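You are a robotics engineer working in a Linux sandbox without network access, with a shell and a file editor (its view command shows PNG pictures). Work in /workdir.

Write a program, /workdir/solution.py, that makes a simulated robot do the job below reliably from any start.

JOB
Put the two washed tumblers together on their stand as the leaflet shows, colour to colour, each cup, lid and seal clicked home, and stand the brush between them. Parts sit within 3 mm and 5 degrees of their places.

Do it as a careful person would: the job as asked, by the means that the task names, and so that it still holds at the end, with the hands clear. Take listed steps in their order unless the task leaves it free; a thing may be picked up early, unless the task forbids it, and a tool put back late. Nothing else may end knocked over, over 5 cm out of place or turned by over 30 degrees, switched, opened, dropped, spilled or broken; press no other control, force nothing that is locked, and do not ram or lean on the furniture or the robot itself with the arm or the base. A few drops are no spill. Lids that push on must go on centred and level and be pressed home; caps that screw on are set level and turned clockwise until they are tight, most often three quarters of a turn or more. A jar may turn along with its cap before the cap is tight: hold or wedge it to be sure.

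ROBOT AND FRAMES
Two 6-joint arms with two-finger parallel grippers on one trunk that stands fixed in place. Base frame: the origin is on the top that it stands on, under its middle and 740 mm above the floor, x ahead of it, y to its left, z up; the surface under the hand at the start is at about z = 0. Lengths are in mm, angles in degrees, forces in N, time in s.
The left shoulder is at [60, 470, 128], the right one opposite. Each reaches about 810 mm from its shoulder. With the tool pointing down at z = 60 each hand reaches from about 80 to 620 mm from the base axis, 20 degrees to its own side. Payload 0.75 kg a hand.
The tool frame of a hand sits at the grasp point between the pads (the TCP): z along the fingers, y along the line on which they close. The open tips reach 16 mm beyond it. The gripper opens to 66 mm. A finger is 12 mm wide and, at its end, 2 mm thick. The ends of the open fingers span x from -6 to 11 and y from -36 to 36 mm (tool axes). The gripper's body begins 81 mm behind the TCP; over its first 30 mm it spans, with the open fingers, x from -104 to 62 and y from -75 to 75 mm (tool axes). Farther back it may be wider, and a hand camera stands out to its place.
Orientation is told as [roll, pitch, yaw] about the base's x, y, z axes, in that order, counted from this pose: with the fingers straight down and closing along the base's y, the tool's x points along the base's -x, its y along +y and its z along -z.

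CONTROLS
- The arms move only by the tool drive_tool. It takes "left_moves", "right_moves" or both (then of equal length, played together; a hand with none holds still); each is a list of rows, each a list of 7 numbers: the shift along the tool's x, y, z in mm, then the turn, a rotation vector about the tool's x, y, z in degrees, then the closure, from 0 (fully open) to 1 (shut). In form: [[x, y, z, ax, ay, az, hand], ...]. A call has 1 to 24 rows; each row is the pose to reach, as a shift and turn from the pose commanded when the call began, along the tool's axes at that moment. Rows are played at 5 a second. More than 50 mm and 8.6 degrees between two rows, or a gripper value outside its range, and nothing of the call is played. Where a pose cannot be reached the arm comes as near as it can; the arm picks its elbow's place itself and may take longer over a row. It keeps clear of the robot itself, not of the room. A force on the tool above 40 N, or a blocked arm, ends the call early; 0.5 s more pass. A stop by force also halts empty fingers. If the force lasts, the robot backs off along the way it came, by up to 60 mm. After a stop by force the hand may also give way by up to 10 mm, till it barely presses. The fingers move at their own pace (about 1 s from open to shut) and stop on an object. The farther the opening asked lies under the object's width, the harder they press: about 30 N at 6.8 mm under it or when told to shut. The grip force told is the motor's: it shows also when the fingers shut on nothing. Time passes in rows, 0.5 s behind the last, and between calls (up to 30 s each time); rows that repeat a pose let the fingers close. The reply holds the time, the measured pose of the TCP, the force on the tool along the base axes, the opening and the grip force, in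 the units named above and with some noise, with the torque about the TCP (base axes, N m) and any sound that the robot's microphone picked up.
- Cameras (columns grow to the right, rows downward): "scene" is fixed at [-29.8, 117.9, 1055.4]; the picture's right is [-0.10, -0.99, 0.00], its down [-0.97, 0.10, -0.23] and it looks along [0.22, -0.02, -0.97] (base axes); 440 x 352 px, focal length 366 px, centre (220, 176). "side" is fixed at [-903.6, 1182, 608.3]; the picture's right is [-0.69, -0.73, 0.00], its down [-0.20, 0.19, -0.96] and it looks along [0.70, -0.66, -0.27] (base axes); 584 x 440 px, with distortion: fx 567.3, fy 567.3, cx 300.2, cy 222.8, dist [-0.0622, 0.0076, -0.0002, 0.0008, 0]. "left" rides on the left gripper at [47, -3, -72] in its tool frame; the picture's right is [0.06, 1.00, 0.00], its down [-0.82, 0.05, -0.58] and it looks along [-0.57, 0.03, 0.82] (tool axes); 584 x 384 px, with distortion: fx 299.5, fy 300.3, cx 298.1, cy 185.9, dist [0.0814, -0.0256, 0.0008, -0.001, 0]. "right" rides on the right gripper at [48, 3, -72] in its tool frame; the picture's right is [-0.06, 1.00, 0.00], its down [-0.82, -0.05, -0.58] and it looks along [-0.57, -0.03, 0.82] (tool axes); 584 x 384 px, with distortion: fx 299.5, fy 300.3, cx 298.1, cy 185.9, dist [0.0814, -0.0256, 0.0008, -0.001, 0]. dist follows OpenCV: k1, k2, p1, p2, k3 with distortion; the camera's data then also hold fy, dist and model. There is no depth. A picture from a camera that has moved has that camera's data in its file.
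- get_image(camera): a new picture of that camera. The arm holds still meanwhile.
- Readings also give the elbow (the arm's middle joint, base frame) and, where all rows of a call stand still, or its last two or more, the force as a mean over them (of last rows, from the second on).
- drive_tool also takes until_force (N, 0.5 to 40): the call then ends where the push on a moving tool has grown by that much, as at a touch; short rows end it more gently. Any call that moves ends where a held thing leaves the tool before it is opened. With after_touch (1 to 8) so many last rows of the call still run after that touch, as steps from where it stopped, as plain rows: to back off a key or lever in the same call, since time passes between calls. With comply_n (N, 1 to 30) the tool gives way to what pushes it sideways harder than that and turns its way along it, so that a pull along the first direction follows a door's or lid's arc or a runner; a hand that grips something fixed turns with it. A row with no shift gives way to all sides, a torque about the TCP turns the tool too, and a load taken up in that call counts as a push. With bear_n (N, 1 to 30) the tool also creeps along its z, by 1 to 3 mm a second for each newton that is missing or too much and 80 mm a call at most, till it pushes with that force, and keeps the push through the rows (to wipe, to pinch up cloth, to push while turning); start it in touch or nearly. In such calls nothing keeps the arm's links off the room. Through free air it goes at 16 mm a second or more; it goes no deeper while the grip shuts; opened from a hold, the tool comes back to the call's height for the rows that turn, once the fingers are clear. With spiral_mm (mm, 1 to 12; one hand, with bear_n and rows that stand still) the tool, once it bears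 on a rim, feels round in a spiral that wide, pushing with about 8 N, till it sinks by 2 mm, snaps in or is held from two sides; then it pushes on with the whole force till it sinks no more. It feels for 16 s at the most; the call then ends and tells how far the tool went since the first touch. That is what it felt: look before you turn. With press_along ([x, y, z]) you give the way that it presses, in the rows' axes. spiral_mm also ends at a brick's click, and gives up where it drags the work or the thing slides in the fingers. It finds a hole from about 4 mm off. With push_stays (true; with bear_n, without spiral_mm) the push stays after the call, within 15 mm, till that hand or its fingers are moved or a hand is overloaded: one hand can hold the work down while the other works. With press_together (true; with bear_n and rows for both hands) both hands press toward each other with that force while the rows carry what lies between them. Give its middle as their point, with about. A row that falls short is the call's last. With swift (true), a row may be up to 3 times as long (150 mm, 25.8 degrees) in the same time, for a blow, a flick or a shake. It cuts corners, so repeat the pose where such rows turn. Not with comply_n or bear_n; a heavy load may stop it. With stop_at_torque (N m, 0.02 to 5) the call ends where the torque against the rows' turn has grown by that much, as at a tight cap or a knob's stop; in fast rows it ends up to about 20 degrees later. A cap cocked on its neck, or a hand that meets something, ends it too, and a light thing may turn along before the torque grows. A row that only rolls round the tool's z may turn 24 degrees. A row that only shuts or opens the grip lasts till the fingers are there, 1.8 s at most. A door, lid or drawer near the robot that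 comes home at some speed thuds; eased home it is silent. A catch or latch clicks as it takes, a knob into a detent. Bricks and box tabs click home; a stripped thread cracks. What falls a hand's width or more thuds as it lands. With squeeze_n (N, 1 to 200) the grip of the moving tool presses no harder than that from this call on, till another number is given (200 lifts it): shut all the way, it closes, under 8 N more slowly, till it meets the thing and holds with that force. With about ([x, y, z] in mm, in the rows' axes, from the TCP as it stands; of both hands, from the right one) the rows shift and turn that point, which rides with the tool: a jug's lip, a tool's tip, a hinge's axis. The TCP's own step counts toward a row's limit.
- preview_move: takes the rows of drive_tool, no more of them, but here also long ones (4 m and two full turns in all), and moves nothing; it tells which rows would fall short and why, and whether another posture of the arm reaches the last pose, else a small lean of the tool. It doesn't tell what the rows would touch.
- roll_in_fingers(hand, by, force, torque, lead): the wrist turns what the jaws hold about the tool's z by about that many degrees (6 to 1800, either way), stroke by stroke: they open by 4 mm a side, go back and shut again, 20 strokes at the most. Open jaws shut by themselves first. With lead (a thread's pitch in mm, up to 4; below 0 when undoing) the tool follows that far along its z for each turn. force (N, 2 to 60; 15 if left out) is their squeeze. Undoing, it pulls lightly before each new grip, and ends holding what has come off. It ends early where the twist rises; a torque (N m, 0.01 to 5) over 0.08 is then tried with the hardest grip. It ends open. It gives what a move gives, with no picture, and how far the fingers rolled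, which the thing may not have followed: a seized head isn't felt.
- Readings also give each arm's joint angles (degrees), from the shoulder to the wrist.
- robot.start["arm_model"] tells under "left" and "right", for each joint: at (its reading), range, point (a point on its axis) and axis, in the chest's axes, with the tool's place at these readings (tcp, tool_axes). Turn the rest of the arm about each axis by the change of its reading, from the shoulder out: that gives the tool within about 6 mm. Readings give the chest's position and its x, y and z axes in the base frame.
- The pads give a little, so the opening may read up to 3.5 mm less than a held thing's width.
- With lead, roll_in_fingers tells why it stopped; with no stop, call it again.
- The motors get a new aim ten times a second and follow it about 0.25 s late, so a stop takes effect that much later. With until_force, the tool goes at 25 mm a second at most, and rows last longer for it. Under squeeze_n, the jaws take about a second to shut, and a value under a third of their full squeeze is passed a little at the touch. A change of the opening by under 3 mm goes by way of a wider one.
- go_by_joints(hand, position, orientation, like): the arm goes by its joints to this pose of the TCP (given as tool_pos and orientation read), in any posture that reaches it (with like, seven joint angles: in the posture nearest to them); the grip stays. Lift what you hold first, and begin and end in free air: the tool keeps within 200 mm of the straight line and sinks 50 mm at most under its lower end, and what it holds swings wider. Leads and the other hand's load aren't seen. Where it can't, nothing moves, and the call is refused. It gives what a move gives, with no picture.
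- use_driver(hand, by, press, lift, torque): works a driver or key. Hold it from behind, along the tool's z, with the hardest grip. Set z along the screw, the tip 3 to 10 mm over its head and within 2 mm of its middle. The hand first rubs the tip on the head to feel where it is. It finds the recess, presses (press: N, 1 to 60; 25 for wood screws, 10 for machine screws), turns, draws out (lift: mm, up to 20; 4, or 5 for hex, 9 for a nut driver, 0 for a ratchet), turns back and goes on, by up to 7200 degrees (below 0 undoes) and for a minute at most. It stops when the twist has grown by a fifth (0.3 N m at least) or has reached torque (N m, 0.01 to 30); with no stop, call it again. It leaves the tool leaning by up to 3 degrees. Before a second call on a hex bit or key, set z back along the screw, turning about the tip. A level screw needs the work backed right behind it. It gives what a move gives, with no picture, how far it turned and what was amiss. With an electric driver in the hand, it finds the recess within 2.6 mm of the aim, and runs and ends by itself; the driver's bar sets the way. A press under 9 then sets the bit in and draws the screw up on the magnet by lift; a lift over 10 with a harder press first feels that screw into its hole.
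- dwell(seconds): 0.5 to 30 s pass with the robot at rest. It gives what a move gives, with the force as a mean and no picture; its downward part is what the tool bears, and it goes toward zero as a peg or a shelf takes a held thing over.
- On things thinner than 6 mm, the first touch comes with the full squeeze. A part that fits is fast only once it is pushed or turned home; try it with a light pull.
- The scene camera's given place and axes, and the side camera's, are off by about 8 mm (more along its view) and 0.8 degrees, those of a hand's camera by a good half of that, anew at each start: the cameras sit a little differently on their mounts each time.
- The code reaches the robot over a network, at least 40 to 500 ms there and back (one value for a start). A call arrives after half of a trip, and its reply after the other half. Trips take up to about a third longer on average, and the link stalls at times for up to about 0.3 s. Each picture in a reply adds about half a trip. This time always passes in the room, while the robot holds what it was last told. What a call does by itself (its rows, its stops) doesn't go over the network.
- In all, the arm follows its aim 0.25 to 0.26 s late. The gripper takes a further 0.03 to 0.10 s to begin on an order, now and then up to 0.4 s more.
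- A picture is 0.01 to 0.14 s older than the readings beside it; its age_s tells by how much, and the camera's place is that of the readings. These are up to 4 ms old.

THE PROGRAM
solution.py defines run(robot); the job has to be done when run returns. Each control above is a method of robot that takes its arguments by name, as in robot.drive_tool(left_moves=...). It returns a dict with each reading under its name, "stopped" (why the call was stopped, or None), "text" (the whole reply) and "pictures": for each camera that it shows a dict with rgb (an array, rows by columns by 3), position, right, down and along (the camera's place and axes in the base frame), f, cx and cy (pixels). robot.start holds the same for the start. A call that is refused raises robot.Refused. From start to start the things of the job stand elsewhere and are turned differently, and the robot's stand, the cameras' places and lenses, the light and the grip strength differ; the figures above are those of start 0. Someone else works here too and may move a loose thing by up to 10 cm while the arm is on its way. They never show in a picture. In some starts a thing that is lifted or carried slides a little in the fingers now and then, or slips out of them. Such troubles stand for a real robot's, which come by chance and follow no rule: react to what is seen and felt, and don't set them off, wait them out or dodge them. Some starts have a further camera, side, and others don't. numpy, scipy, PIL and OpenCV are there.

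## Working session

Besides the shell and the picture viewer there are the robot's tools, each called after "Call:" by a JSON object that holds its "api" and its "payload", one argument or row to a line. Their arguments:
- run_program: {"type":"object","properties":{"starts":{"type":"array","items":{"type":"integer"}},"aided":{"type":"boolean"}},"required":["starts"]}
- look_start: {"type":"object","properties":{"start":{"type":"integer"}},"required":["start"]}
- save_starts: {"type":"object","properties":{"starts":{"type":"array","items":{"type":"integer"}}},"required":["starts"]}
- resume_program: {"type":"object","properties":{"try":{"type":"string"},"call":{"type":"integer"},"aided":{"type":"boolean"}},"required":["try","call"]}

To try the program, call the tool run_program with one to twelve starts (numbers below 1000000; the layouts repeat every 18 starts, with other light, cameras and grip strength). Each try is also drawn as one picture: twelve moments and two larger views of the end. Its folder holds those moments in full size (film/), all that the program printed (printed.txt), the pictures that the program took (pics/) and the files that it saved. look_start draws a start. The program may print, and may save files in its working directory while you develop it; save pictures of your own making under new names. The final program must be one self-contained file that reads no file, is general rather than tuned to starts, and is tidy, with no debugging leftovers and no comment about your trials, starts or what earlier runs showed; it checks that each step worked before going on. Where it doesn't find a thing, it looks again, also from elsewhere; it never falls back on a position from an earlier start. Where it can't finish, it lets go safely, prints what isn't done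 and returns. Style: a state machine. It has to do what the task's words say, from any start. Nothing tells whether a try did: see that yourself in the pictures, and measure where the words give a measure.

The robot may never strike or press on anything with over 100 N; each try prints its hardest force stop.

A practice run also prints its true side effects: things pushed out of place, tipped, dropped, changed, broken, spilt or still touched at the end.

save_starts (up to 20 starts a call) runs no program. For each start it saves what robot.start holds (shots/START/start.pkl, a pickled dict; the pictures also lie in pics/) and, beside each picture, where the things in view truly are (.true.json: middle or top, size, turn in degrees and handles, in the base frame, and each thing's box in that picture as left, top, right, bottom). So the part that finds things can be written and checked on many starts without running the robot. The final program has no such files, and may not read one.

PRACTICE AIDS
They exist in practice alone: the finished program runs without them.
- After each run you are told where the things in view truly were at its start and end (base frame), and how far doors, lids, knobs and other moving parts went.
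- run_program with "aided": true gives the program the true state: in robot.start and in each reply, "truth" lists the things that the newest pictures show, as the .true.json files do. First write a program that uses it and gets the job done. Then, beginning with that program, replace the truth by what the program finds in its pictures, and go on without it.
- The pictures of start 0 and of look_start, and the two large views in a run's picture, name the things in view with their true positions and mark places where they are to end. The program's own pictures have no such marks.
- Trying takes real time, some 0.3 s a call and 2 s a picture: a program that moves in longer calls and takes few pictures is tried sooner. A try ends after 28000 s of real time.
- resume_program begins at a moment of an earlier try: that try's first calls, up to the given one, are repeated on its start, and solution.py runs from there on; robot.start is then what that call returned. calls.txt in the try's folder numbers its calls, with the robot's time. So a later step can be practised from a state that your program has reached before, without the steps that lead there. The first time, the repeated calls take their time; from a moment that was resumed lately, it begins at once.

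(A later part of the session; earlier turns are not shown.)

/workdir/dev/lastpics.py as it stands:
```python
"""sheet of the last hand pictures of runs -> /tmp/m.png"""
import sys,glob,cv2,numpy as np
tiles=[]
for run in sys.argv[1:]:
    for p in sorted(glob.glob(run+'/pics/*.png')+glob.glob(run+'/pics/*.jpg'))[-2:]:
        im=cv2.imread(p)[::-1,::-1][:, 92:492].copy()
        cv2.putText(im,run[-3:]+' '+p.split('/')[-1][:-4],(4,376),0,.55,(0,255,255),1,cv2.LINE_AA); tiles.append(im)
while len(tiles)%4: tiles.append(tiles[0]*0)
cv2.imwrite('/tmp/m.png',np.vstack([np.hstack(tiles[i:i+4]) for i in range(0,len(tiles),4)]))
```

```bash
cd /workdir; python3 dev/lastpics.py runs/043_start*; ls -la /tmp/m.png
```

```text
-rw-r--r-- 1 agent agent 5425650 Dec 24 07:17 /tmp/m.png
```

View /tmp/m.png

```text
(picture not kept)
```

```bash
cd /workdir; cat src/h_job.py
```

```text
# ----------------------------------------------------------------- the job

# Poses to look at the table from: degrees toward the middle, mm from the shoulder, lean.
SURVEY = ((0, 230, -15), (28, 230, -15), (52, 280, -8), (72, 260, -12))
SWEEP = [(swing, *stance) for swing in (-25, 0, 20, 40, 60, 80, 100) for stance in ((215, -20), (350, -2))]
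TRIES, MOST_TROUBLES = 16, 150


def lookout(arm, swing, distance, lean):
    heading = swing * -np.sign(SHOULDER[arm.side][1])
    return pose(SHOULDER[arm.side] * [1, 1, 0] + turn(2, heading) @ [distance, 0, 250], leaning(heading, lean))


class Job:
    """The state machine. Each state does one step and returns the next state; any trouble leads to recover."""

    def __init__(self, robot):
        self.link = Link(robot)
        self.scene = Scene(self.link)
        self.planner = Planner(self.scene)
        self.parts = list(self.scene.parts.values())        # in the leaflet's order
        self.home = set()           # parts that sit in their place, clicked if they click
        self.doubted = set()        # parts that had clicked and may have popped out again
        self.tries = dict.fromkeys(self.parts, 0)
        self.retouched = dict.fromkeys(self.parts, 0)       # grips in a row on a seated part that did not help
        self.inspections = self.setbacks = self.troubles = 0
        self.part, (self.watcher, self.arm) = self.parts[0], self.scene.arms.values()
        self.plan = self.hover = self.facing = self.origin = None

    def run(self):
        state = self.survey
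        while state and self.troubles < 2 * MOST_TROUBLES:
            try:
                state = state()
            except Exception as trouble:        # whatever it is, the hands are not to stop in the middle of the work
                print(f'{state.__name__} ({self.part.name}): {trouble}')
                self.troubles += 1
                state = self.recover
        undone = [part.name for part in self.parts if part not in self.home]
        print('Not done: ' + ', '.join(undone) if undone else 'All parts are in their places.')

    # -- getting about

    def travel(self, arm, frame):
        goal, other = arm.solve(frame), self.scene.other(arm)
        if goal is None:
            raise Trouble(f'the {arm.side} hand cannot reach its goal')
        legs = self.planner.route(arm, goal)
        if legs is None:
            self.park(other)
            legs = self.planner.route(arm, goal, thorough=True)
        if legs is None:
            raise Trouble(f'no clear way for the {arm.side} hand')
        arm.move(*legs)

    def park(self, arm, patient=True):
        """Takes a hand out of the way. If the other hand hems it in, that one goes first."""
        goal = arm.solve(lookout(arm, *SURVEY[0]))
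        if np.abs(goal - arm.q).max() < 3:
            return
        if legs := self.planner.route(arm, goal, thorough=True):
            arm.move(*legs)
        elif patient:
            self.park(self.scene.other(arm), False)
            self.park(arm, False)

    def make_room(self, *frames):
        """Parks the watching hand if it is near where the working hand is going."""
        room = Room(self.scene, self.scene.things, (self.watcher, self.watcher.q))
        bodies = [self.arm.body(q) for q in map(self.arm.solve, frames) if q is not None]
        if any((room.from_arm(points) - berth).min() < 28 for points, berth in bodies):
            self.park(self.watcher)

    def post(self, arms, target, watched, **wishes):
        """Brings the camera of one of the arms to where it sees the watched things; returns that arm."""
        posts = {arm: self.planner.watch_post(arm, target, watched, **wishes) for arm in arms}
        arm = min(posts, key=lambda arm: posts[arm][0])
        if posts[arm][1]:
            arm.move(*posts[arm][1])
        arm.open_wide()
        return arm

    def sweep(self, near):
        """Takes the hands over the whole table, first to where they see a place; yields each hand that arrives."""
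        views = [(arm, lookout(arm, *stance)) for arm in self.scene.arms.values() for stance in SWEEP]
        for arm, frame in sorted(views, key=lambda view: np.linalg.norm(apply(view[1], (-100, 0, 240)) - near)):
            with contextlib.suppress(Trouble):
                self.travel(arm, frame)
                arm.open_wide()
                yield arm

    def look_both(self):
        return {**self.scene.look(self.watcher), **self.scene.look(self.arm)}

    def shows(self, part):
        """Whether the part is where it is taken to be; each hand in turn goes to look."""
        for arm in sorted(self.scene.arms.values(), key=lambda arm: arm is self.arm):
            self.post([arm], part.middle(), [(part, part.frame())])
            if part in self.scene.look(arm):
                return True
        return False

    # -- the part in hand

    @property
    def handling(self):
        return HANDLING[self.part.kind]

    def pick_pose(self):
        frame = self.planner.pick_pose(self.part)
        return end_over(self.part, frame) if self.plan.reversed else frame

    def pick_frames(self):
        """The fingers' frames on the part and over it."""
        hand = self.plan.hand_on(self.pick_pose(), self.plan.heading)
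        return hand, raised(hand, self.planner.rise(self.part, self.pick_pose(), self.plan.tips))

    def take(self):
        """Books the part as held. The fingers have centred it between them."""
        arm, frame = self.arm, self.pick_pose()
        self.origin = frame, arm.frame()[:3, :3]
        off_centre = apply(inverse(arm.frame()) @ frame, UP * self.plan.tips)[1]
        arm.flange.moved_to(arm.q)
        self.part.put(arm.fingers, pose(-off_centre * arm.frame()[:3, 1]) @ frame, (1.5, .5, 1.5, 1, 1.5, 1),
                      arm.frame() @ pose(PAD))
        arm.held = self.part

    def destination(self):
        """Where the part is to go, and how deep it enters there."""
        if self.plan.spot is not None:
            return self.plan.spot, 0.
        return self.planner.seat(self.part), self.handling.entry

    def place_frame(self, height):
        """The fingers' frame that holds the part at a height over its destination."""
        seat, axis = self.destination()[0], self.facing @ self.part.local[:3, 2]
        righting = unit(np.cross(axis, seat[:3, 2])) * angle_between(axis, seat[:3, 2])
        rotation = step_pose(np.r_[0, 0, 0, righting])[:3, :3] @ self.facing
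        return pose(seat[:3, 3] + UP * height, rotation) @ pose(-self.part.local[:3, 3])

    def way_down(self):
        """The fingers' frames over the destination, in it and at its mouth."""
        entry = self.destination()[1]
        return [self.place_frame(height) for height in (entry + HOVER - 4, 0, entry + 5)]

    def watch(self, unsure):
        """Posts the other hand where it sees the part go in, looking across the direction that is unsure."""
        seat, entry = self.destination()
        watched = [(self.part, raised(seat, entry + 5))]
        if self.plan.spot is None:
            watched.append((self.planner.support(self.part), self.planner.support(self.part).frame()))
        busy = [q for q in map(self.arm.solve, self.way_down()) if q is not None]
        self.post([self.watcher], seat[:3, 3] + UP * entry, watched, busy=busy, shunned=[unsure, -unsure])

    def sight(self):
        return self.destination()[0][:3, 3] - self.watcher.camera.frame()[:3, 3]

    def lean(self):
        """The lean at which the fingers now hold the part upright."""
        return np.degrees(np.arctan2(-self.part.local[0, 2], -self.part.local[2, 2]))

    def measure(self):
        """Measures the part in the fingers and its destination with both cameras."""
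        expected = self.destination()[0]
        if self.part not in self.look_both() or not self.holding():
            raise Trouble('it does not show in the fingers')
        if self.scene.stand.lost() or np.linalg.norm((self.destination()[0] - expected)[:3, 3]) > 12:
            raise Trouble('the stand is not where it was')
        if abs(self.lean() - self.plan.lean) > 8:
            raise Trouble('it has swung in the fingers')

    def height(self):
        return self.arm.frame()[2] @ self.part.local[:, 3] - self.destination()[0][2, 3]

    def holding(self):
        return -5 < self.arm.width - self.handling.widths[self.plan.tips] < 2.5

    def off_seat(self, part):
        """How far the part's foot, or its middle, is beside its place."""
        point = part.shape.middle * (part.parent is None)
        return np.hypot(*(apply(part.frame(), point) - self.planner.seat(part)[:3, 3])[:2])

    def in_seat(self, part):
        off = apply(inverse(self.planner.seat(part)), part.middle()) - part.shape.middle
        tilt = angle_between(part.frame()[:3, 2], UP)
        upright = tilt < 7 or part.kind == 'straw' and tilt > 173
        return upright and np.hypot(*off[:2]) < (8 if part.kind in RODS else 4) and abs(off[2]) < 5

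    @staticmethod
    def askew(rod):
        return angle_between(rod.frame()[:3, 2], UP) > 1.5

    def has_entered(self):
        """Whether a rod's foot is in its hole: one that meets the rim swings aside with hardly any force."""
        self.part.loosen(self.part.spread((.3, .1, .3, .3, 1.5, .3)))
        seen = self.part in self.scene.look(self.watcher)
        if not seen:
            self.watch(self.sight())
            seen = self.part in self.scene.look(self.watcher)
        return seen and self.off_seat(self.part) < 5

    def lodge(self, part):
        """Takes the part to sit in its seat, within the play that it has there. A rod may lean about its hole."""
        handling, seat = HANDLING[part.kind], self.planner.seat(part)
        play = .1 if part in self.home and handling.press else handling.play
        tilt, pivot = (2.5, raised(seat, handling.entry - 15)) if part.kind in RODS else (.1, None)
        part.put(self.planner.support(part), seat, (play, play, play / 2, tilt, tilt, 0), pivot)
        part.fast = part.kind not in RODS

    def lose(self, part):
        """Takes the part to have fallen, unless it carries another."""
        if not any(other.rests_on(part) for other in self.parts):
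            self.scene.lose(part)
            self.home.discard(part)
            self.doubted.discard(part)

    def jostle(self):
        """A hand has been at work on the stand, which may have shifted, as may the parts in their seats."""
        self.scene.stand.loosen(self.scene.stand.spread((.7, .7, 0, 0, 0, .4)))
        for part in self.parts:
            if self.planner.seated(part) and part.colour == self.part.colour:
                self.lodge(part)

    def listen(self):
        """Books what was heard. A pop does not tell which joint came apart; the lowest is the weakest."""
        while self.link.sounds:
            joints = [p for p in self.parts if HANDLING[p.kind].press and self.part.colour in (p.colour, '')]
            if self.link.sounds.pop(0) == 'pop':
                self.doubt(joints)
                continue
            for part in sorted(joints, key=lambda part: part is not self.part):
                if part not in self.home and self.off_seat(part) < 8:
                    self.home.add(part)
                    self.doubted.discard(part)
                    self.retouched[part] = 0
                    break

    def doubt(self, parts):
        """Marks the first of these parts that is home to be pressed once more."""
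        for part in parts:
            if part in self.home and HANDLING[part.kind].press and self.retouched[part] < 2:
                self.home.remove(part)
                self.doubted.add(part)
                return

    def bear(self, limit):
        """Bears down harder step by step, till a click, till the part gives way or up to the limit."""
        arm = self.arm
        rest, top = arm.aim, arm.frame()[2, 3]
        for force in np.arange(3, limit + 1, 3):
            self.listen()
            if self.part in self.home or arm.frame()[2, 3] < top - 2.5:
                break
            arm.push(rest, force)
        self.listen()

    # -- states

    def survey(self):
        scene = self.scene
        shots = [scene.shoot(arm, self.link.robot.start['pictures'][side]) for side, arm in scene.arms.items()]
        scene.find_leaflet(shots)
        for arm in scene.arms.values():
            for stance in SURVEY[::-1]:
                with contextlib.suppress(Trouble):
                    self.travel(arm, lookout(arm, *stance))
                    shots.append(scene.shoot(arm))
        scene.survey(shots)
        return self.choose

    def choose(self):
        """Takes up the first part that is not home and has something to go into."""
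        self.listen()
        if self.troubles >= MOST_TROUBLES:
            return self.finish
        for part in self.parts:
            support = self.planner.support(part)
            ready = support is self.scene.stand or self.planner.seated(support)
            if part not in self.home and self.tries[part] < TRIES and ready:
                self.part, self.setbacks = part, 0
                self.tries[part] += 1
                if self.scene.stand.lost() or part.lost() and not part.stray:
                    return self.search
                if part.stray:
                    return self.hunt
                return self.check if self.planner.seated(part) and not self.handling.press else self.prepare
        return self.inspect

    def search(self):
        """Looks all over the table for the stand, or for a part that stands elsewhere."""
        wanted = self.scene.stand if self.scene.stand.lost() else self.part
        for arm in self.sweep(wanted.middle()):
            self.scene.look(arm)
            if not wanted.lost():
                return self.choose
        wanted.stray = wanted is self.part
        self.tries[self.part] += 2
        raise Trouble(f'the {wanted.name} is nowhere to be seen')

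    def hunt(self):
        """Looks for a fallen part till views from several sides agree on how it lies. Mostly a strong lead ends it."""
        part, arms = self.part, self.scene.arms.values()
        hunt = Hunt(self.scene, part, self.planner.seat(part))
        sweep, places = self.sweep(part.middle()), list(hunt.perches)
        enough = hunt.STRONG if self.tries[part] % 4 else np.inf
        for arm in arms:
            hunt.add(self.scene.shoot(arm))
        while (lead := hunt.best()) is None or not hunt.visited(lead) or lead.support < enough:
            if lead and not hunt.visited(lead) and len(hunt.visits) < 40:
                hunt.suppose(lead)
                place = part.middle()
                arm = self.post(arms, place, [(part, part.frame())], shunned=hunt.sights(place), close=True)
                hunt.visits.append((place, arm.camera_at(arm.frame())[:3, 3]))
            elif places:
                place = places.pop()
                arm = self.post(arms, place, [(part, pose(place - part.shape.middle))])
            elif (arm := next(sweep, None)) is None:
                break
            hunt.add(self.scene.shoot(arm))
        if lead is None:
            self.tries[part] += 3
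            raise Trouble('it is nowhere to be seen')
        hunt.adopt(lead)
        if not self.in_seat(part):
            return self.prepare
        self.lodge(part)
        return self.check

    def prepare(self):
        """Plans the grip. The more often a part has been tried, the nearer the hand may come to what is beside it."""
        part, graze = self.part, np.clip(2 * (self.tries[self.part] - 3), 0, 8)
        self.plan = self.planner.regrip(part, self.arm) if self.planner.seated(part) else self.planner.plan(part, graze)
        if self.plan is None:
            part.stray = part.parent is None
            raise Trouble('no hand can take it to its place')
        self.arm, self.watcher = self.plan.arm, self.scene.other(self.plan.arm)
        self.hover = self.pick_frames()[1]
        self.make_room(*self.pick_frames())
        return self.approach

    def approach(self):
        """Hovers over the part and makes sure that it is still there."""
        arm, part, expected, axis = self.arm, self.part, self.part.middle(), self.part.frame()[:3, 2]
        if abs(arm.width - self.plan.opening(part)) > 2:
            arm.set_fingers(self.plan.opening(part))
        self.travel(arm, self.hover)
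        if part not in self.scene.look(arm) and (part.missed if part.stray else not self.planner.seated(part)):
            part.missed = True
            raise Trouble('it is not where it was')
        as_planned = np.linalg.norm(part.middle() - expected) < 12 and angle_between(part.frame()[:3, 2], axis) < 10
        return self.grasp if as_planned else self.choose

    def grasp(self):
        arm, part, (goal, over) = self.arm, self.part, self.pick_frames()
        arm.settle(raised(over, 6 - HOVER), PAD, 1.)
        arm.settle(goal, PAD, 1.5 + self.plan.graze / 2)
        arm.set_fingers(0)
        if not self.holding():
            arm.set_fingers(self.plan.opening(part))
            if part.kind in RODS and self.planner.seated(part):
                self.lodge(part)
            else:
                self.lose(part)
            raise Trouble('the fingers did not close on it')
        if not self.planner.seated(part):
            return self.lift
        return self.straighten if part.kind in RODS else self.tighten

    def tighten(self):
        """Presses a part home that sits in its seat but has not clicked, or may have popped out."""
        arm, part = self.arm, self.part
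        self.bear(self.handling.press)
        arm.relax()
        arm.set_fingers(self.plan.opening(part))
        arm.glide(self.pick_frames()[1], ease=6)
        self.listen()
        if part in self.doubted:
            self.retouched[part] += 1
            self.doubted.remove(part)
            self.home.add(part)
            self.doubt(sorted((p for p in self.parts if p.colour == part.colour or p.kind == 'cup'),
                              key=lambda p: (self.retouched[p], p.colour != part.colour)))
        self.jostle()
        return self.choose

    def straighten(self):
        """Stands a rod upright that leans in its hole."""
        self.take()
        self.facing = self.origin[1]
        self.hover = self.way_down()[0]
        self.arm.settle(self.place_frame(6), self.part.local[:3, 3], .7)
        return self.insert

    def lift(self):
        self.take()
        self.hover = raised(self.arm.frame(), HOVER + 12)
        self.arm.glide(self.hover, ease=6)
        return self.carry

    def carry(self):
        """Brings the part over its destination. A rod may swing between the pads, so it is watched along their line."""
        arm, part, (seat, entry) = self.arm, self.part, self.destination()
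        self.plan.lean = self.lean()
        if seat is self.origin[0]:
            self.facing = self.origin[1]
        else:
            heading = self.planner.best_heading(Room(self.scene), part, self.plan, seat, entry + HOVER)[1]
            if heading is None:
                raise Trouble('the hand has no room at its place')
            self.facing = self.plan.hand_on(seat, heading)[:3, :3]
        frames = self.way_down()
        self.make_room(*frames)
        self.travel(arm, frames[0])
        self.hover = frames[0]
        if self.setbacks % 3 == 2:
            self.watch(self.sight())
        else:
            self.watch(np.cross(self.facing[:, 1], UP) if part.kind in RODS else UP)
        return self.aim

    def aim(self):
        """Brings the part just over its destination, measuring both on the way."""
        part, entry = self.part, self.destination()[1]
        part.loosen(part.spread((1.5, .3, 1.5, .5, 2.5, .5)))
        self.measure()
        self.arm.glide(self.place_frame(entry + 10))
        if part.kind in RODS:
            self.watch(self.sight())
        self.measure()
        self.arm.settle(self.place_frame(entry + 4), part.local[:3, 3], .7)
        return self.insert

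    def insert(self):
        """Lowers the part until it clicks or rests on something."""
        arm, part, (seat, entry) = self.arm, self.part, self.destination()
        press = self.handling.press * (self.plan.spot is None)
        deep_enough, too_deep = (min(entry - 3, 6), -5) if entry else (np.inf, -ROD_HEIGHT)
        moving, entered = True, False
        while moving and part not in self.home and self.height() > too_deep:
            before = self.height()
            if not 12 < before < entry - 7:
                arm.creep(part.local[:3, 3], seat[:3, 3] + UP * (before - 4.5))
            elif entered or part.kind not in RODS or (entered := self.has_entered()):
                arm.glide(self.place_frame(max(before - 40, 7)), pace=12, learn=False)
            else:
                raise Trouble('it has slid past its hole')
            self.listen()
            if before - self.height() < 1.5:
                self.bear(press if press and self.height() < deep_enough else 6 * (self.height() > 2))
                moving = before - self.height() > 2.5
        if part not in self.home and self.height() > deep_enough:
            raise Trouble('it does not go in')
        return self.release

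    def release(self):
        arm, part, seat = self.arm, self.part, self.destination()[0]
        self.hover = raised(arm.frame(), self.planner.rise(part, seat, self.plan.tips))
        arm.held = None
        if self.plan.spot is None:
            self.lodge(part)
            self.jostle()
        else:
            part.put(None, seat, self.scene.room_to_be(part, 3, 2))
        arm.relax()
        arm.set_fingers(self.plan.opening(part))
        arm.glide(self.hover, ease=6)
        return self.check

    def check(self):
        """Sees that the part is where it was let go. One that does not click is home once it is seen in its seat."""
        part = self.part
        self.listen()
        seen = part in self.look_both() or part in self.home or self.shows(part)
        if not seen:
            self.lose(part)
            raise Trouble('it does not show where it was let go')
        if self.planner.seated(part) and part.kind == 'brush' and self.off_seat(part) > 8:
            part.put(None, part.frame(), self.scene.room_to_be(part, 3, 2))
            raise Trouble('it stands beside its tube')
        if self.planner.seated(part) and part.kind in RODS:
            return self.gauge
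        if self.planner.seated(part) and not self.handling.press:
            self.home.add(part)
        return self.choose

    def gauge(self):
        """Looks at a rod from as many sides as it takes to know whether it stands upright in its hole."""
        part, top, sights = self.part, apply(self.part.frame(), UP * 140), []
        while np.linalg.norm(unsure := part.unsure_lean()) > .6 and len(sights) < 3:
            arm = self.post(self.scene.arms.values(), top, [(part, part.frame())], shunned=[unsure, -unsure, *sights])
            self.scene.look(arm)
            sights.append(top - arm.camera.frame()[:3, 3])
        if not self.askew(part):
            self.home.add(part)
            return self.choose
        self.tries[part] += 3
        return self.prepare if self.tries[part] < TRIES else self.choose

    def recover(self):
        """After a trouble: tries again with the part in hand, puts it back, or starts anew."""
        arm, part = self.arm, self.part
        if arm.held and not self.holding():
            self.lose(part)
            arm.held, self.setbacks = None, 0
        self.setbacks += 1
        if not arm.held:
            return self.withdraw if self.setbacks < 3 else self.choose
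        if self.setbacks > 7:
            return self.let_go
        if self.setbacks > 4:
            self.plan.spot = self.origin[0]
        return self.withdraw

    def withdraw(self):
        """Goes straight up from where the hand was at work, as far as the arm reaches."""
        arm = self.arm
        if arm.closure == 1 and not arm.held:
            arm.set_fingers(self.handling.opening)
        if self.hover is not None:
            off = (self.hover - arm.frame())[:3, 3]
            goal = next(filter(arm.straight, (raised(arm.frame(), off[2] * share) for share in (1, .7, .4))), None)
            if off[2] > 3 and np.hypot(*off[:2]) < 30 and goal is not None:
                arm.glide(goal, ease=6)
        return self.carry if arm.held else self.choose

    def let_go(self):
        """The last resort: lowers the part onto what is below it, and opens the fingers there."""
        arm, part = self.arm, self.part
        arm.held, self.hover, self.setbacks = None, arm.frame(), 0
        top = np.inf
        while arm.frame()[2, 3] < top - 4 and arm.straight(raised(arm.frame(), -12)):
            top = arm.frame()[2, 3]
            arm.glide(raised(arm.frame(), -12), learn=False)
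        arm.relax()
        self.lose(part)
        arm.set_fingers(Arm.OPEN)
        return self.withdraw

    def inspect(self):
        """Looks at the finished work from both sides, and goes back to what is amiss."""
        self.inspections += 1
        if self.inspections > 3 or not self.home:
            return self.finish
        seen, rods = set(), [part for part in self.parts if part in self.home and part.kind in RODS]
        for rod in rods:
            self.lodge(rod)
        for arm in self.scene.arms.values():
            self.post([arm], self.scene.stand.middle() + UP * 70, [(part, part.frame()) for part in self.home])
            seen |= set(self.scene.look(arm))
        amiss = [part for part in self.parts[::-1] if part in self.home - seen and part.missed and not self.shows(part)]
        for part in amiss:
            self.lose(part)
        askew = set(filter(self.askew, rods))
        self.home -= askew
        return self.choose if amiss or askew or self.link.sounds else self.finish

    def finish(self):
        for arm in self.scene.arms.values():
            with contextlib.suppress(Trouble):
                self.park(arm)


def run(robot):
    Job(robot).run()
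```

```bash
cd /workdir; cat src/g_plan.py
```

```text
# ---------------------------------------------------------------- planning

@dataclass
class Handling:
    """How a kind of part is taken and where it goes."""
    support: str        # the kind that it goes into
    seat: float         # its height on that support
    entry: float        # how deep it goes in
    tips: float         # height of the fingertips on the part when it goes in
    widths: dict        # its width there, and at other heights where it can be taken just to move it
    opening: float
    play: float         # how far it may sit off its place
    press: float = 0.   # force that makes it click, if it clicks


HANDLING = {
    'boot': Handling('stand', 0., 12.4, 17, {17: 59}, 66., .55),
    'cup': Handling('boot', 4.3, 25.7, 84, {84: 58, 50: 55, 20: 50}, 66., .6, 21.),
    'lid': Handling('cup', 96.35, 8.65, 12, {12: 59}, 66., .9, 27.),
    'seal': Handling('lid', 14.05, 7.85, 11.5, {11.5: 27}, 46., .6, 18.),
    'straw': Handling('seal', -105.6, 124.6, 150, dict.fromkeys((150, 158, 120, 85, 50, 20, 3), 8), 28., .7),
    'brush': Handling('stand', 0., 45.8, 152, dict.fromkeys((152, 162, 102, 78, 50, 20, 3), 8.5), 28., .7),
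}
HOVER = 22.                         # gap over a part or a seat at which the hand looks once more
FIXED = [(0, 0, 45, 1000)] + [(*at[:2], 85, 170) for at in SHOULDER.values()]       # mast and arm bases
FINGERTIP = hand_blocks(0)[0][:4]
WALLS = np.array([690., 615.])      # how far the room is free ahead and to the sides


def end_over(part, frame):
    return frame @ pose(UP * part.shape.height, turn(1, 180))


@dataclass
class Plan:
    """A grip on a part, told as if the part stood upright, and where the part is taken with it."""
    cost: float
    arm: Arm
    lean: float
    tips: float
    reversed: bool = False      # a straw is taken by its other end
    heading: float = 0.         # the fingers close across it
    spot: np.ndarray = None     # the part's pose on the table, if it is to be set down there first
    roll: float = 0.            # about a lying part's axis, away from what is beside it
    tight: bool = False         # the fingers open no more than they must
    graze: float = 0.           # how far the hand may come into the margins round things

    def opening(self, part):
        handling = HANDLING[part.kind]
        return min(handling.opening, handling.widths[self.tips] + 9 if self.tight else Arm.OPEN)

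    def hand_on(self, frame, heading):
        """The fingers' frame on a part with this pose."""
        axis, lean = frame[:3, 2], np.radians(self.lean)
        ahead = unit(np.cross(turn(2, heading)[:, 1], axis))
        pad = self.tips + 4.8 * np.cos(lean) + 5 * abs(np.sin(lean))
        facing = pose(frame[:3, 3], np.c_[ahead, np.cross(axis, ahead), axis])
        hand = facing @ pose(UP * pad, leaning(self.roll, self.lean)) @ pose(-PAD)
        return raised(hand, max(0, 1.5 - apply(hand, FINGERTIP)[:, 2].min()))

    def suits(self, shape):
        """Whether the body of the hand stays clear of the part itself."""
        points = hand_points(0)[0]
        body = apply(self.hand_on(pose(UP * 100), 0), points[points[:, 2] < -60])
        return cylinder_gaps(body, np.array([(0, 0, 100, *UP, shape.radius, shape.height)])).min() > 2


def cheapest(plans):
    return min((plan for plan in plans if np.isfinite(plan.cost)), key=lambda plan: plan.cost, default=None)


def cylinder_gaps(points, cylinders):
    """Distances of points from cylinders, each a row of foot, axis, radius and height."""
    foot, axis, (radius, height) = cylinders[:, :3], cylinders[:, 3:6], cylinders[:, 6:].T
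    along = points @ axis.T - (foot * axis).sum(1)
    beside = np.sqrt(np.abs(cdist(points, foot, 'sqeuclidean') - along ** 2)) - radius
    beyond = np.maximum(along - height, -along)
    return np.where((beside > 0) & (beyond > 0), np.hypot(beside, beyond), np.maximum(beside, beyond))


class Room:
    """The things as simple solids, for keeping a hand and its load clear of them."""

    def __init__(self, scene, without=(), other=None):
        posts = FIXED + [(x, y, 7, ROD_HEIGHT + 4) for x, y, _ in scene.rest]
        rows = [(x, y, -50, *UP, radius, top + 50) for x, y, radius, top in posts]
        for thing in scene.things:
            if thing.known and thing not in without and not thing.held():
                frame = thing.frame()
                rows += [(*apply(frame, piece.at), *frame[:3, 2], piece.radius + 2 * thing.loose(), piece.height)
                         for piece in thing.shape.pieces if isinstance(piece, Turned)]
        self.cylinders, self.leaflet = np.array(rows, float), scene.leaflet
        self.to_board = inverse(scene.stand.frame()) if scene.stand.known else None
        self.capsules = [] if other is None else self.arm_capsules(*other)

    @staticmethod
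    def arm_capsules(arm, q):
        frame, elbow = arm.frame(q), elbow_at(arm.side, q)
        wrist = apply(frame, (0, 0, -200))
        hand = [((0, 0, -200), (0, 0, -20), 50), ((0, -50, -85), (0, 50, -85), 45), ((40, 0, -90), (-80, 0, -105), 42)]
        return [(SHOULDER[arm.side], elbow, 55), (elbow, wrist, 55)] + [(*apply(frame, (a, b)), r) for a, b, r in hand]

    def distance(self, points):
        """How far the points are from anything but the table."""
        middle = points.mean(0, keepdims=True)
        near = cylinder_gaps(middle, self.cylinders)[0] < np.linalg.norm(points - middle, axis=1).max() + 50
        gaps = [cylinder_gaps(points, self.cylinders[near]).min(1, initial=200), (WALLS - np.abs(points[:, :2])).min(1)]
        if self.to_board is not None:
            gaps.append((np.abs(apply(self.to_board, points)) - [*BOARD, BOARD_TOP]).max(1))
        if self.leaflet.frame is not None:
            gaps.append(self.leaflet.distance(points))
        return np.min(gaps + [self.from_arm(points)], 0)

    def from_arm(self, points):
        gaps = np.full(len(points), 200.)
        for a, b, radius in self.capsules:
            along = np.clip((points - a) @ (b - a) / ((b - a) @ (b - a)), 0, 1)
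            gaps = np.minimum(gaps, np.linalg.norm(points - a - along[:, None] * (b - a), axis=1) - radius - 15)
        return gaps

    def gaps(self, arm, q, width, load=None):
        """Spare room of the arm at readings q: of the fingertips and load, and of all the rest."""
        points, berth = arm.body(q, width, load)
        spare = np.minimum(self.distance(points), points[:, 2]) - berth
        return spare[berth < 2].min(), spare[berth >= 2].min()


class Planner:
    def __init__(self, scene):
        self.scene, self.random = scene, np.random.default_rng(0)

    def support(self, part):
        kind = HANDLING[part.kind].support
        return self.scene.stand if kind == 'stand' else self.scene.parts[kind, part.colour]

    def seat(self, part):
        """Where the part belongs."""
        at = {'boot': RING_AT.get(part.colour), 'brush': TUBE_AT}.get(part.kind, UP * HANDLING[part.kind].seat)
        frame = self.support(part).frame()
        if part.kind == 'straw':
            return pose(apply(frame, UP * 10) + at - UP * 10)
        return pose(apply(frame, at))

    def seated(self, part):
        return part.known and part.parent is self.support(part)

    def stack(self, part):
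        """The part and what sits on it, but for a straw that stands out of it."""
        return [part] + [thing for thing in self.scene.things if thing.rests_on(part) and thing.kind not in RODS]

    def rise(self, part, frame, tips):
        """How far the hand rises from its grip to be clear of the part."""
        shift = frame @ inverse(part.frame())
        top = max(apply(shift @ thing.frame(), thing.shape.hull)[:, 2].max() for thing in self.stack(part))
        return HOVER + top - apply(frame, UP * tips)[2] + 8 * (frame[2, 2] < .8)

    def pick_pose(self, part):
        """A part that is to click is taken as it ought to sit, so that the fingers centre it."""
        return self.seat(part) if self.seated(part) and part.kind not in RODS else part.frame()

    @staticmethod
    def best_heading(room, part, grip, frame, rise):
        """The handiest heading at which the grip has room on the part and on the way up: its cost, and itself."""
        arm, width, ranked = grip.arm, grip.opening(part), []
        swings = np.arange(-180, 180, 15)
        level = np.abs(np.sin(np.radians(swings))) * np.hypot(*frame[:2, 2]) < .1       # neither finger is the lower
        for heading in bearing(frame[:3, 2]) + swings[level]:
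            hand = grip.hand_on(frame, heading)
            low = arm.solve(raised(hand, -3))
            high = None if low is None else arm.solve(raised(hand, rise))
            if high is not None:
                ranked.append(((arm.awkwardness(low) + arm.awkwardness(high)) / 2, heading, arm.solve(hand), high))
        best = np.inf, None
        for cost, heading, q, high in sorted(ranked, key=lambda option: option[0]):
            if cost < best[0] and q is not None:
                tips, body = np.add(room.gaps(arm, q, width), grip.graze)
                if tips > -1 and body > 0 and min(room.gaps(arm, high, width)) > 3:
                    best = min(best, (cost + 30 / (min(body, 25) + 3) - 1 + 3 * grip.graze / (tips + 3), heading))
        return best

    def grips(self, part, frame, tight=False, graze=0.):
        """The grips that suit a part with this pose. Those off its usual place only serve to move it."""
        handling, tilt = HANDLING[part.kind], 90 if part.kind in RODS else angle_between(frame[:3, 2], UP)
        if tilt < 20:
            leans = [((lean / 18) ** 2, lean, handling.tips) for lean in (-20, -10, 0, 10, 20, 28, 35, 42)]
        else:
            leans = [((side < 0) + abs(lean - min(tilt, 55)) / 25, side * lean, at)
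                     for side in (1, -1) for at in handling.widths
                     for lean in (5, 20, 30, 40, 55, *range(70, 141, 10), 160, 180) if abs(lean - tilt) < 54]
        rolls = (0, -12, 12, -22, 22, -35, 35) if tight and 20 < tilt < 160 else (0,)
        grips = [Plan(cost + (roll / 8) ** 2, arm, lean, at, roll=roll, tight=tight, graze=graze)
                 for arm in self.scene.arms.values() for cost, lean, at in leans for roll in rolls]
        return [grip for grip in grips if grip.suits(part.shape)]

    def reversals(self, part, frame, any_end):
        """Whether to take a straw by its other end. If it can be, the end that lies beside the bristles goes up."""
        brush = self.scene.parts['brush', '']
        if part.kind != 'straw' or frame[2, 2] > .8:
            return [False]
        if any_end:
            return [False, True]
        beside = brush.known and np.linalg.norm(brush.middle() - apply(frame, part.shape.middle)) < 75
        return [beside and frame[:3, 2] @ brush.frame()[:3, 2] < 0]

    def picks(self, room, part, frame, any_end=False, **manner):
        """The ways to take the part, cheapest first."""
        found = []
        for other_end in self.reversals(part, frame, any_end):
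            taken = end_over(part, frame) if other_end else frame
            for grip in self.grips(part, taken, **manner):
                cost, heading = self.best_heading(room, part, grip, taken, self.rise(part, taken, grip.tips))
                if heading is not None:
                    found.append(replace(grip, cost=grip.cost + cost, reversed=other_end, heading=heading))
        return sorted(found, key=lambda pick: pick.cost)

    def regrip(self, part, handy):
        """The best way to take hold of a part in its seat, preferably with the arm that is at hand."""
        picks = self.picks(Room(self.scene, self.stack(part)), part, self.pick_pose(part))
        return cheapest(replace(pick, cost=pick.cost - 4 * (pick.arm is handy))
                        for pick in picks if pick.tips == HANDLING[part.kind].tips)

    def plan(self, part, graze):
        """The best way to get the part to its seat: at once, or by way of free spots where it is taken anew.

        At the last such spot it is stood upright; before that it may be laid on its side, to turn it or get at it.
        If no such way shows, it is at least brought out into the open.
        """
        room, handling = Room(self.scene, [part]), HANDLING[part.kind]

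        @functools.cache
        def seating(arm, lean):
            grip = Plan(0, arm, lean, handling.tips)
            return self.best_heading(room, part, grip, self.seat(part), handling.entry + HOVER)[0]

        def way_from(frame, tilts, **manner):
            picks = self.picks(room, part, frame, **manner)
            best = cheapest(replace(pick, cost=pick.cost + seating(pick.arm, pick.lean))
                            for pick in picks if pick.tips == handling.tips)
            for index, tilt in enumerate(tilts):
                if picks and (best is None or best.cost > 13 and index == 0):
                    ways = self.relays(room, part, picks, tilt, lambda spot: way_from(spot, tilts[:index]))
                    best = cheapest(filter(None, [best, *ways]))
            return best

        def way_out():
            picks = self.picks(room, part, part.frame(), any_end=True, tight=True, graze=graze)
            return cheapest(plan for tilt in RESTS[part.kind] if picks
                            for plan in self.relays(room, part, picks, tilt, lambda spot: picks[0]))

        tilts = [tilt for tilt in RESTS[part.kind] if tilt == 0 or 80 < tilt < 100]
        return (way_from(part.frame(), tilts, any_end=part.stray)
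                or way_from(part.frame(), tilts, any_end=True, tight=True) or way_out())

    def relays(self, room, part, picks, tilt, way_on):
        """Yields a few plans that set the part down at a tilt, on a free spot from which there is a way on."""
        def ending_at(spot, pick):
            return replace(pick, cost=pick.cost + self.best_heading(room, part, pick, spot, HOVER + 15)[0], spot=spot)

        points = np.mgrid[140:501:30, -560:561:30, :1].reshape(3, -1).T
        free = np.minimum(room.distance(points + UP * 8) - (part.shape.reach if tilt % 180 else part.shape.radius), 50)
        for taker in self.scene.arms.values():
            strain = np.max([np.abs(np.linalg.norm(points - SHOULDER[arm.side], axis=1) - 400)
                             for arm in (picks[0].arm, taker)], 0)
            spots = [self.scene.resting(part, points[i], bearing(points[i] - SHOULDER[taker.side]) + yaw, tilt)
                     for i in np.argsort(strain - 3 * free)[:12] if free[i] > 15
                     for yaw in ((0, 180, 60, -60, 120, -120) if tilt % 180 else (0,))]
            given = (cheapest(ending_at(spot, pick) for pick in picks[:8]) for spot in spots)
            onward = ((plan, way_on(plan.spot)) for plan in itertools.islice(filter(None, given), 10))
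            plans = (replace(plan, cost=2 + tilt / 15 + plan.cost + way.cost) for plan, way in onward if way)
            yield from itertools.islice(plans, 1 if tilt else 3)

    def watch_post(self, arm, target, watched, busy=(), shunned=(), close=False):
        """The cost of the post where the arm best sees the (thing, frame) pairs, and the route to it.

        It is clear of the other arm's busy poses, and its sight runs in none of the shunned directions.
        """
        def sight_cost(eye):
            likeness = max([0] + [unit((target - eye)[:2]) @ unit(direction[:2]) for direction in shunned])
            return np.linalg.norm(eye - target) / 100 + 4 * likeness ** 2

        scene, other = self.scene, self.scene.other(arm)
        rooms = [Room(scene, other=(other, q)) for q in (other.q, *busy)]
        ranked = [(sight_cost(arm.camera.frame()[:3, 3]) - .5, arm.q)]
        for swing in (0, -20, 20, -40, 40, -60, 60):
            heading = bearing(target - SHOULDER[arm.side]) + swing
            for distance in (170, 230, 290, 360, 440)[not close:]:
                for slope, aside in ((20, 30), (32, 28), (45, 20), (60, 17)):
                    eye = target - turn(2, heading) @ turn(1, slope) @ [distance, 0, 0]
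                    q = arm.solve(pose(eye, leaning(heading, 90 - slope - aside)) @ pose(-arm.camera.local[:3, 3]))
                    if q is not None:
                        ranked.append((sight_cost(eye) + arm.awkwardness(q) / 10 + abs(slope - 32) / 60, q))
        best = np.inf, None
        for cost, q in sorted(ranked, key=lambda option: option[0]):
            if cost >= best[0]:
                break
            if min(min(room.gaps(arm, q, arm.width)) for room in rooms) > 30:
                view = scene.view(arm, arm.frame(q), other.frame(busy[-1] if busy else None))
                cost += 5 * (1 - np.mean([view.edges(thing, frame)[3] for thing, frame in watched]))
                legs = None if cost >= best[0] else [] if q is arm.q else self.route(arm, q)
                if legs is not None:
                    best = cost, legs
        return best

    def route(self, arm, goal, thorough=False):
        """Legs of joint readings that take the arm and its load clear of everything to the goal, or None."""
        room = Room(self.scene, other=(self.scene.other(arm), self.scene.other(arm).q))
        load = None
        if arm.held:
            shape = arm.held.shape
            axis = np.outer(np.linspace(0, shape.height, 14), UP)
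            load = apply(arm.held.local, np.vstack([shape.hull, axis]))
        loose = [thing.shape.height for thing in self.scene.things if thing.parent is None and thing.kind not in RODS]
        floor = 0 if arm.held else max(loose) + 20

        def spare(q):
            return np.array([min(room.gaps(arm, q, arm.width, load)), arm.frame(q)[2, 3] - 16])

        ends = [(arm.frame(q)[:3, 3], spare(q)) for q in (arm.q, goal)]
        if ends[1][1][0] < 0:
            return None

        def free(q):
            at = arm.frame(q)[:3, 3]
            near_ends = [had - 4 + np.hypot(*(at - end)[:2]) * np.array([.25, .8]) for end, had in ends]
            return (spare(q) >= np.min([[22, floor]] + near_ends, 0)).all()

        def exits(q):
            frame = arm.frame(q)
            inward = unit((SHOULDER[arm.side] - frame[:3, 3]) * [1, 1, 0])
            return [arm.solve(pose(UP * up + inward * back) @ frame)
                    for up, back in ((35, 0), (70, 0), (70, 40), (110, 0), (110, 80), (160, 0), (160, 120), (230, 160))]

        stops, strays = [arm.q, goal], self.random.normal([0, -10, 0, 0, 0, 0], [20, 15, 20, 20, 25, 20], (80, 6))
        detours = [arm.q + (goal - arm.q) * np.clip(share, 0, 1) + stray * min(size, 1)
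                   for stray, (share, size) in zip(strays, self.random.uniform([-.4, .1], [1.4, 1.5], (80, 2)))]
        for more in (exits(arm.q) + exits(goal), detours)[:2 if thorough else 1]:
            stops += [q for q in more if joint_margin(q) > 0 and free(q)]
            way = shortest_way(np.array(stops), free)
            if way:
                return [[q] for q in way]
        return None


def shortest_way(stops, free):
    """The joint readings to go by from the first stop to the second, with all between them free, or None."""
    length = np.abs((stops[:, None] - stops) * [8, 8, 6, 3, 3, 2]).max(2)
    cost, checked = length + 60, np.zeros(length.shape, bool)
    while True:
        before, way = dijkstra(cost, indices=0, return_predecessors=True)[1], [1]
        while way[-1] > 0:
            way.append(before[way[-1]])
        if way[-1] < 0:
            return None
        for a, b in zip(way, way[1:]):
            shares = sorted(np.linspace(0, 1, int(length[a, b] / 18) + 3)[1:-1], key=lambda share: abs(share - .5))
            if not checked[a, b] and not all(free(stops[a] + (stops[b] - stops[a]) * share) for share in shares):
                cost[a, b] = cost[b, a] = 0
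                break
            checked[a, b] = checked[b, a] = True
        else:
            return list(stops[way[-2::-1]])
```

```bash
cd /workdir; cat dev/mont.py; P=runs/043_start302/pics; ls $P | grep -E '^(25[0-9]|26[0-9]|27[0-9]|28[0-9]|29[0-9]|30[0-9]|31[0-9]).*png' | tr '\n' ' '; echo; sed -n 250,320p runs/043_start302/calls.txt | cut -c1-200
```

```text
import sys
from PIL import Image, ImageDraw
def mont(files,out,cols=3,scale=1.0,rot=True,crop=None):
    ims=[]
    for f in files:
        im=Image.open(f).convert('RGB')
        if rot and ('right' in f.split('/')[-1] or 'left' in f.split('/')[-1]): im=im.rotate(180)
        if crop: im=im.crop(crop)
        im=im.resize((int(im.width*scale),int(im.height*scale)),Image.BICUBIC)
        ImageDraw.Draw(im).text((3,3),f.split('/')[-1],fill=(255,255,0))
        ims.append(im)
    w=max(i.width for i in ims);h=max(i.height for i in ims)
    W=Image.new('RGB',(w*cols,h*((len(ims)+cols-1)//cols)))
    for j,im in enumerate(ims): W.paste(im,((j%cols)*w,(j//cols)*h))
    W.save(out)
if __name__=='__main__':
    import argparse
    a=argparse.ArgumentParser(); a.add_argument('f',nargs='+'); a.add_argument('-o',default='/tmp/m.png'); a.add_argument('-c',type=int,default=3); a.add_argument('-s',type=float,default=1); a.add_argument('--crop',type=int,nargs=4); a.add_argument('--norot',action='store_true')
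    a=a.parse_args(); mont(a.f,a.o,a.c,a.s,not a.norot,a.crop)
260_left.png 271_left.png 272_right.png 276_left.png 278_right.png 280_left.png 287_left.png 295_left.png 296_right.png 299_left.png 300_left.png 301_left.png 305_left.png 311_left.png 312_right.png 316_left.png 317_left.png 319_left.png 
250 370.9 s drive_tool
251 374.1 s drive_tool
252 374.2 s get_image
253 375.7 s drive_tool
254 376.7 s drive_tool
255 378.0 s drive_tool
256 379.4 s drive_tool
257 381.1 s drive_tool
258 382.5 s drive_tool
259 382.6 s get_image
260 384.9 s get_image
261 390.9 s drive_tool
262 392.1 s drive_tool
263 392.2 s get_image
264 395.9 s get_image
265 396.2 s get_image
266 398.2 s drive_tool
267 403.3 s drive_tool
268 403.4 s get_image
269 404.9 s drive_tool
270 406.1 s drive_tool
271 407.7 s drive_tool
272 409.4 s drive_tool
273 410.8 s drive_tool
274 410.9 s get_image
275 413.3 s get_image
276 419.8 s drive_tool
277 422.8 s drive_tool
278 424.2 s drive_tool
279 424.4 s get_image
280 427.8 s get_image
281 428.1 s get_image
282 431.8 s drive_tool
283 431.9 s get_image
284 435.9 s drive_tool
285 436.0 s get_image
286 441.2 s drive_tool
287 441.4 s get_image
288 446.4 s drive_tool
289 446.5 s get_image
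290 451.7 s drive_tool
291 451.8 s get_image
292 457.1 s drive_tool
293 457.3 s get_image
294 461.9 s drive_tool
295 462.0 s get_image
296 467.1 s drive_tool
297 467.2 s get_image
298 472.7 s drive_tool
299 472.8 s get_image
300 478.4 s drive_tool
301 478.5 s get_image
302 484.5 s drive_tool
303 484.7 s get_image
304 491.6 s drive_tool
305 491.8 s get_image
306 498.9 s drive_tool
307 499.0 s get_image
308 507.6 s drive_tool
309 511.7 s drive_tool
310 514.2 s drive_tool
311 514.3 s get_image
312 520.8 s drive_tool
313 521.0 s get_image
314 525.3 s drive_tool
315 525.4 s get_image
316 530.5 s drive_tool
317 530.6 s get_image
318 536.1 s drive_tool
319 536.2 s get_image
320 540.9 s drive_tool
```

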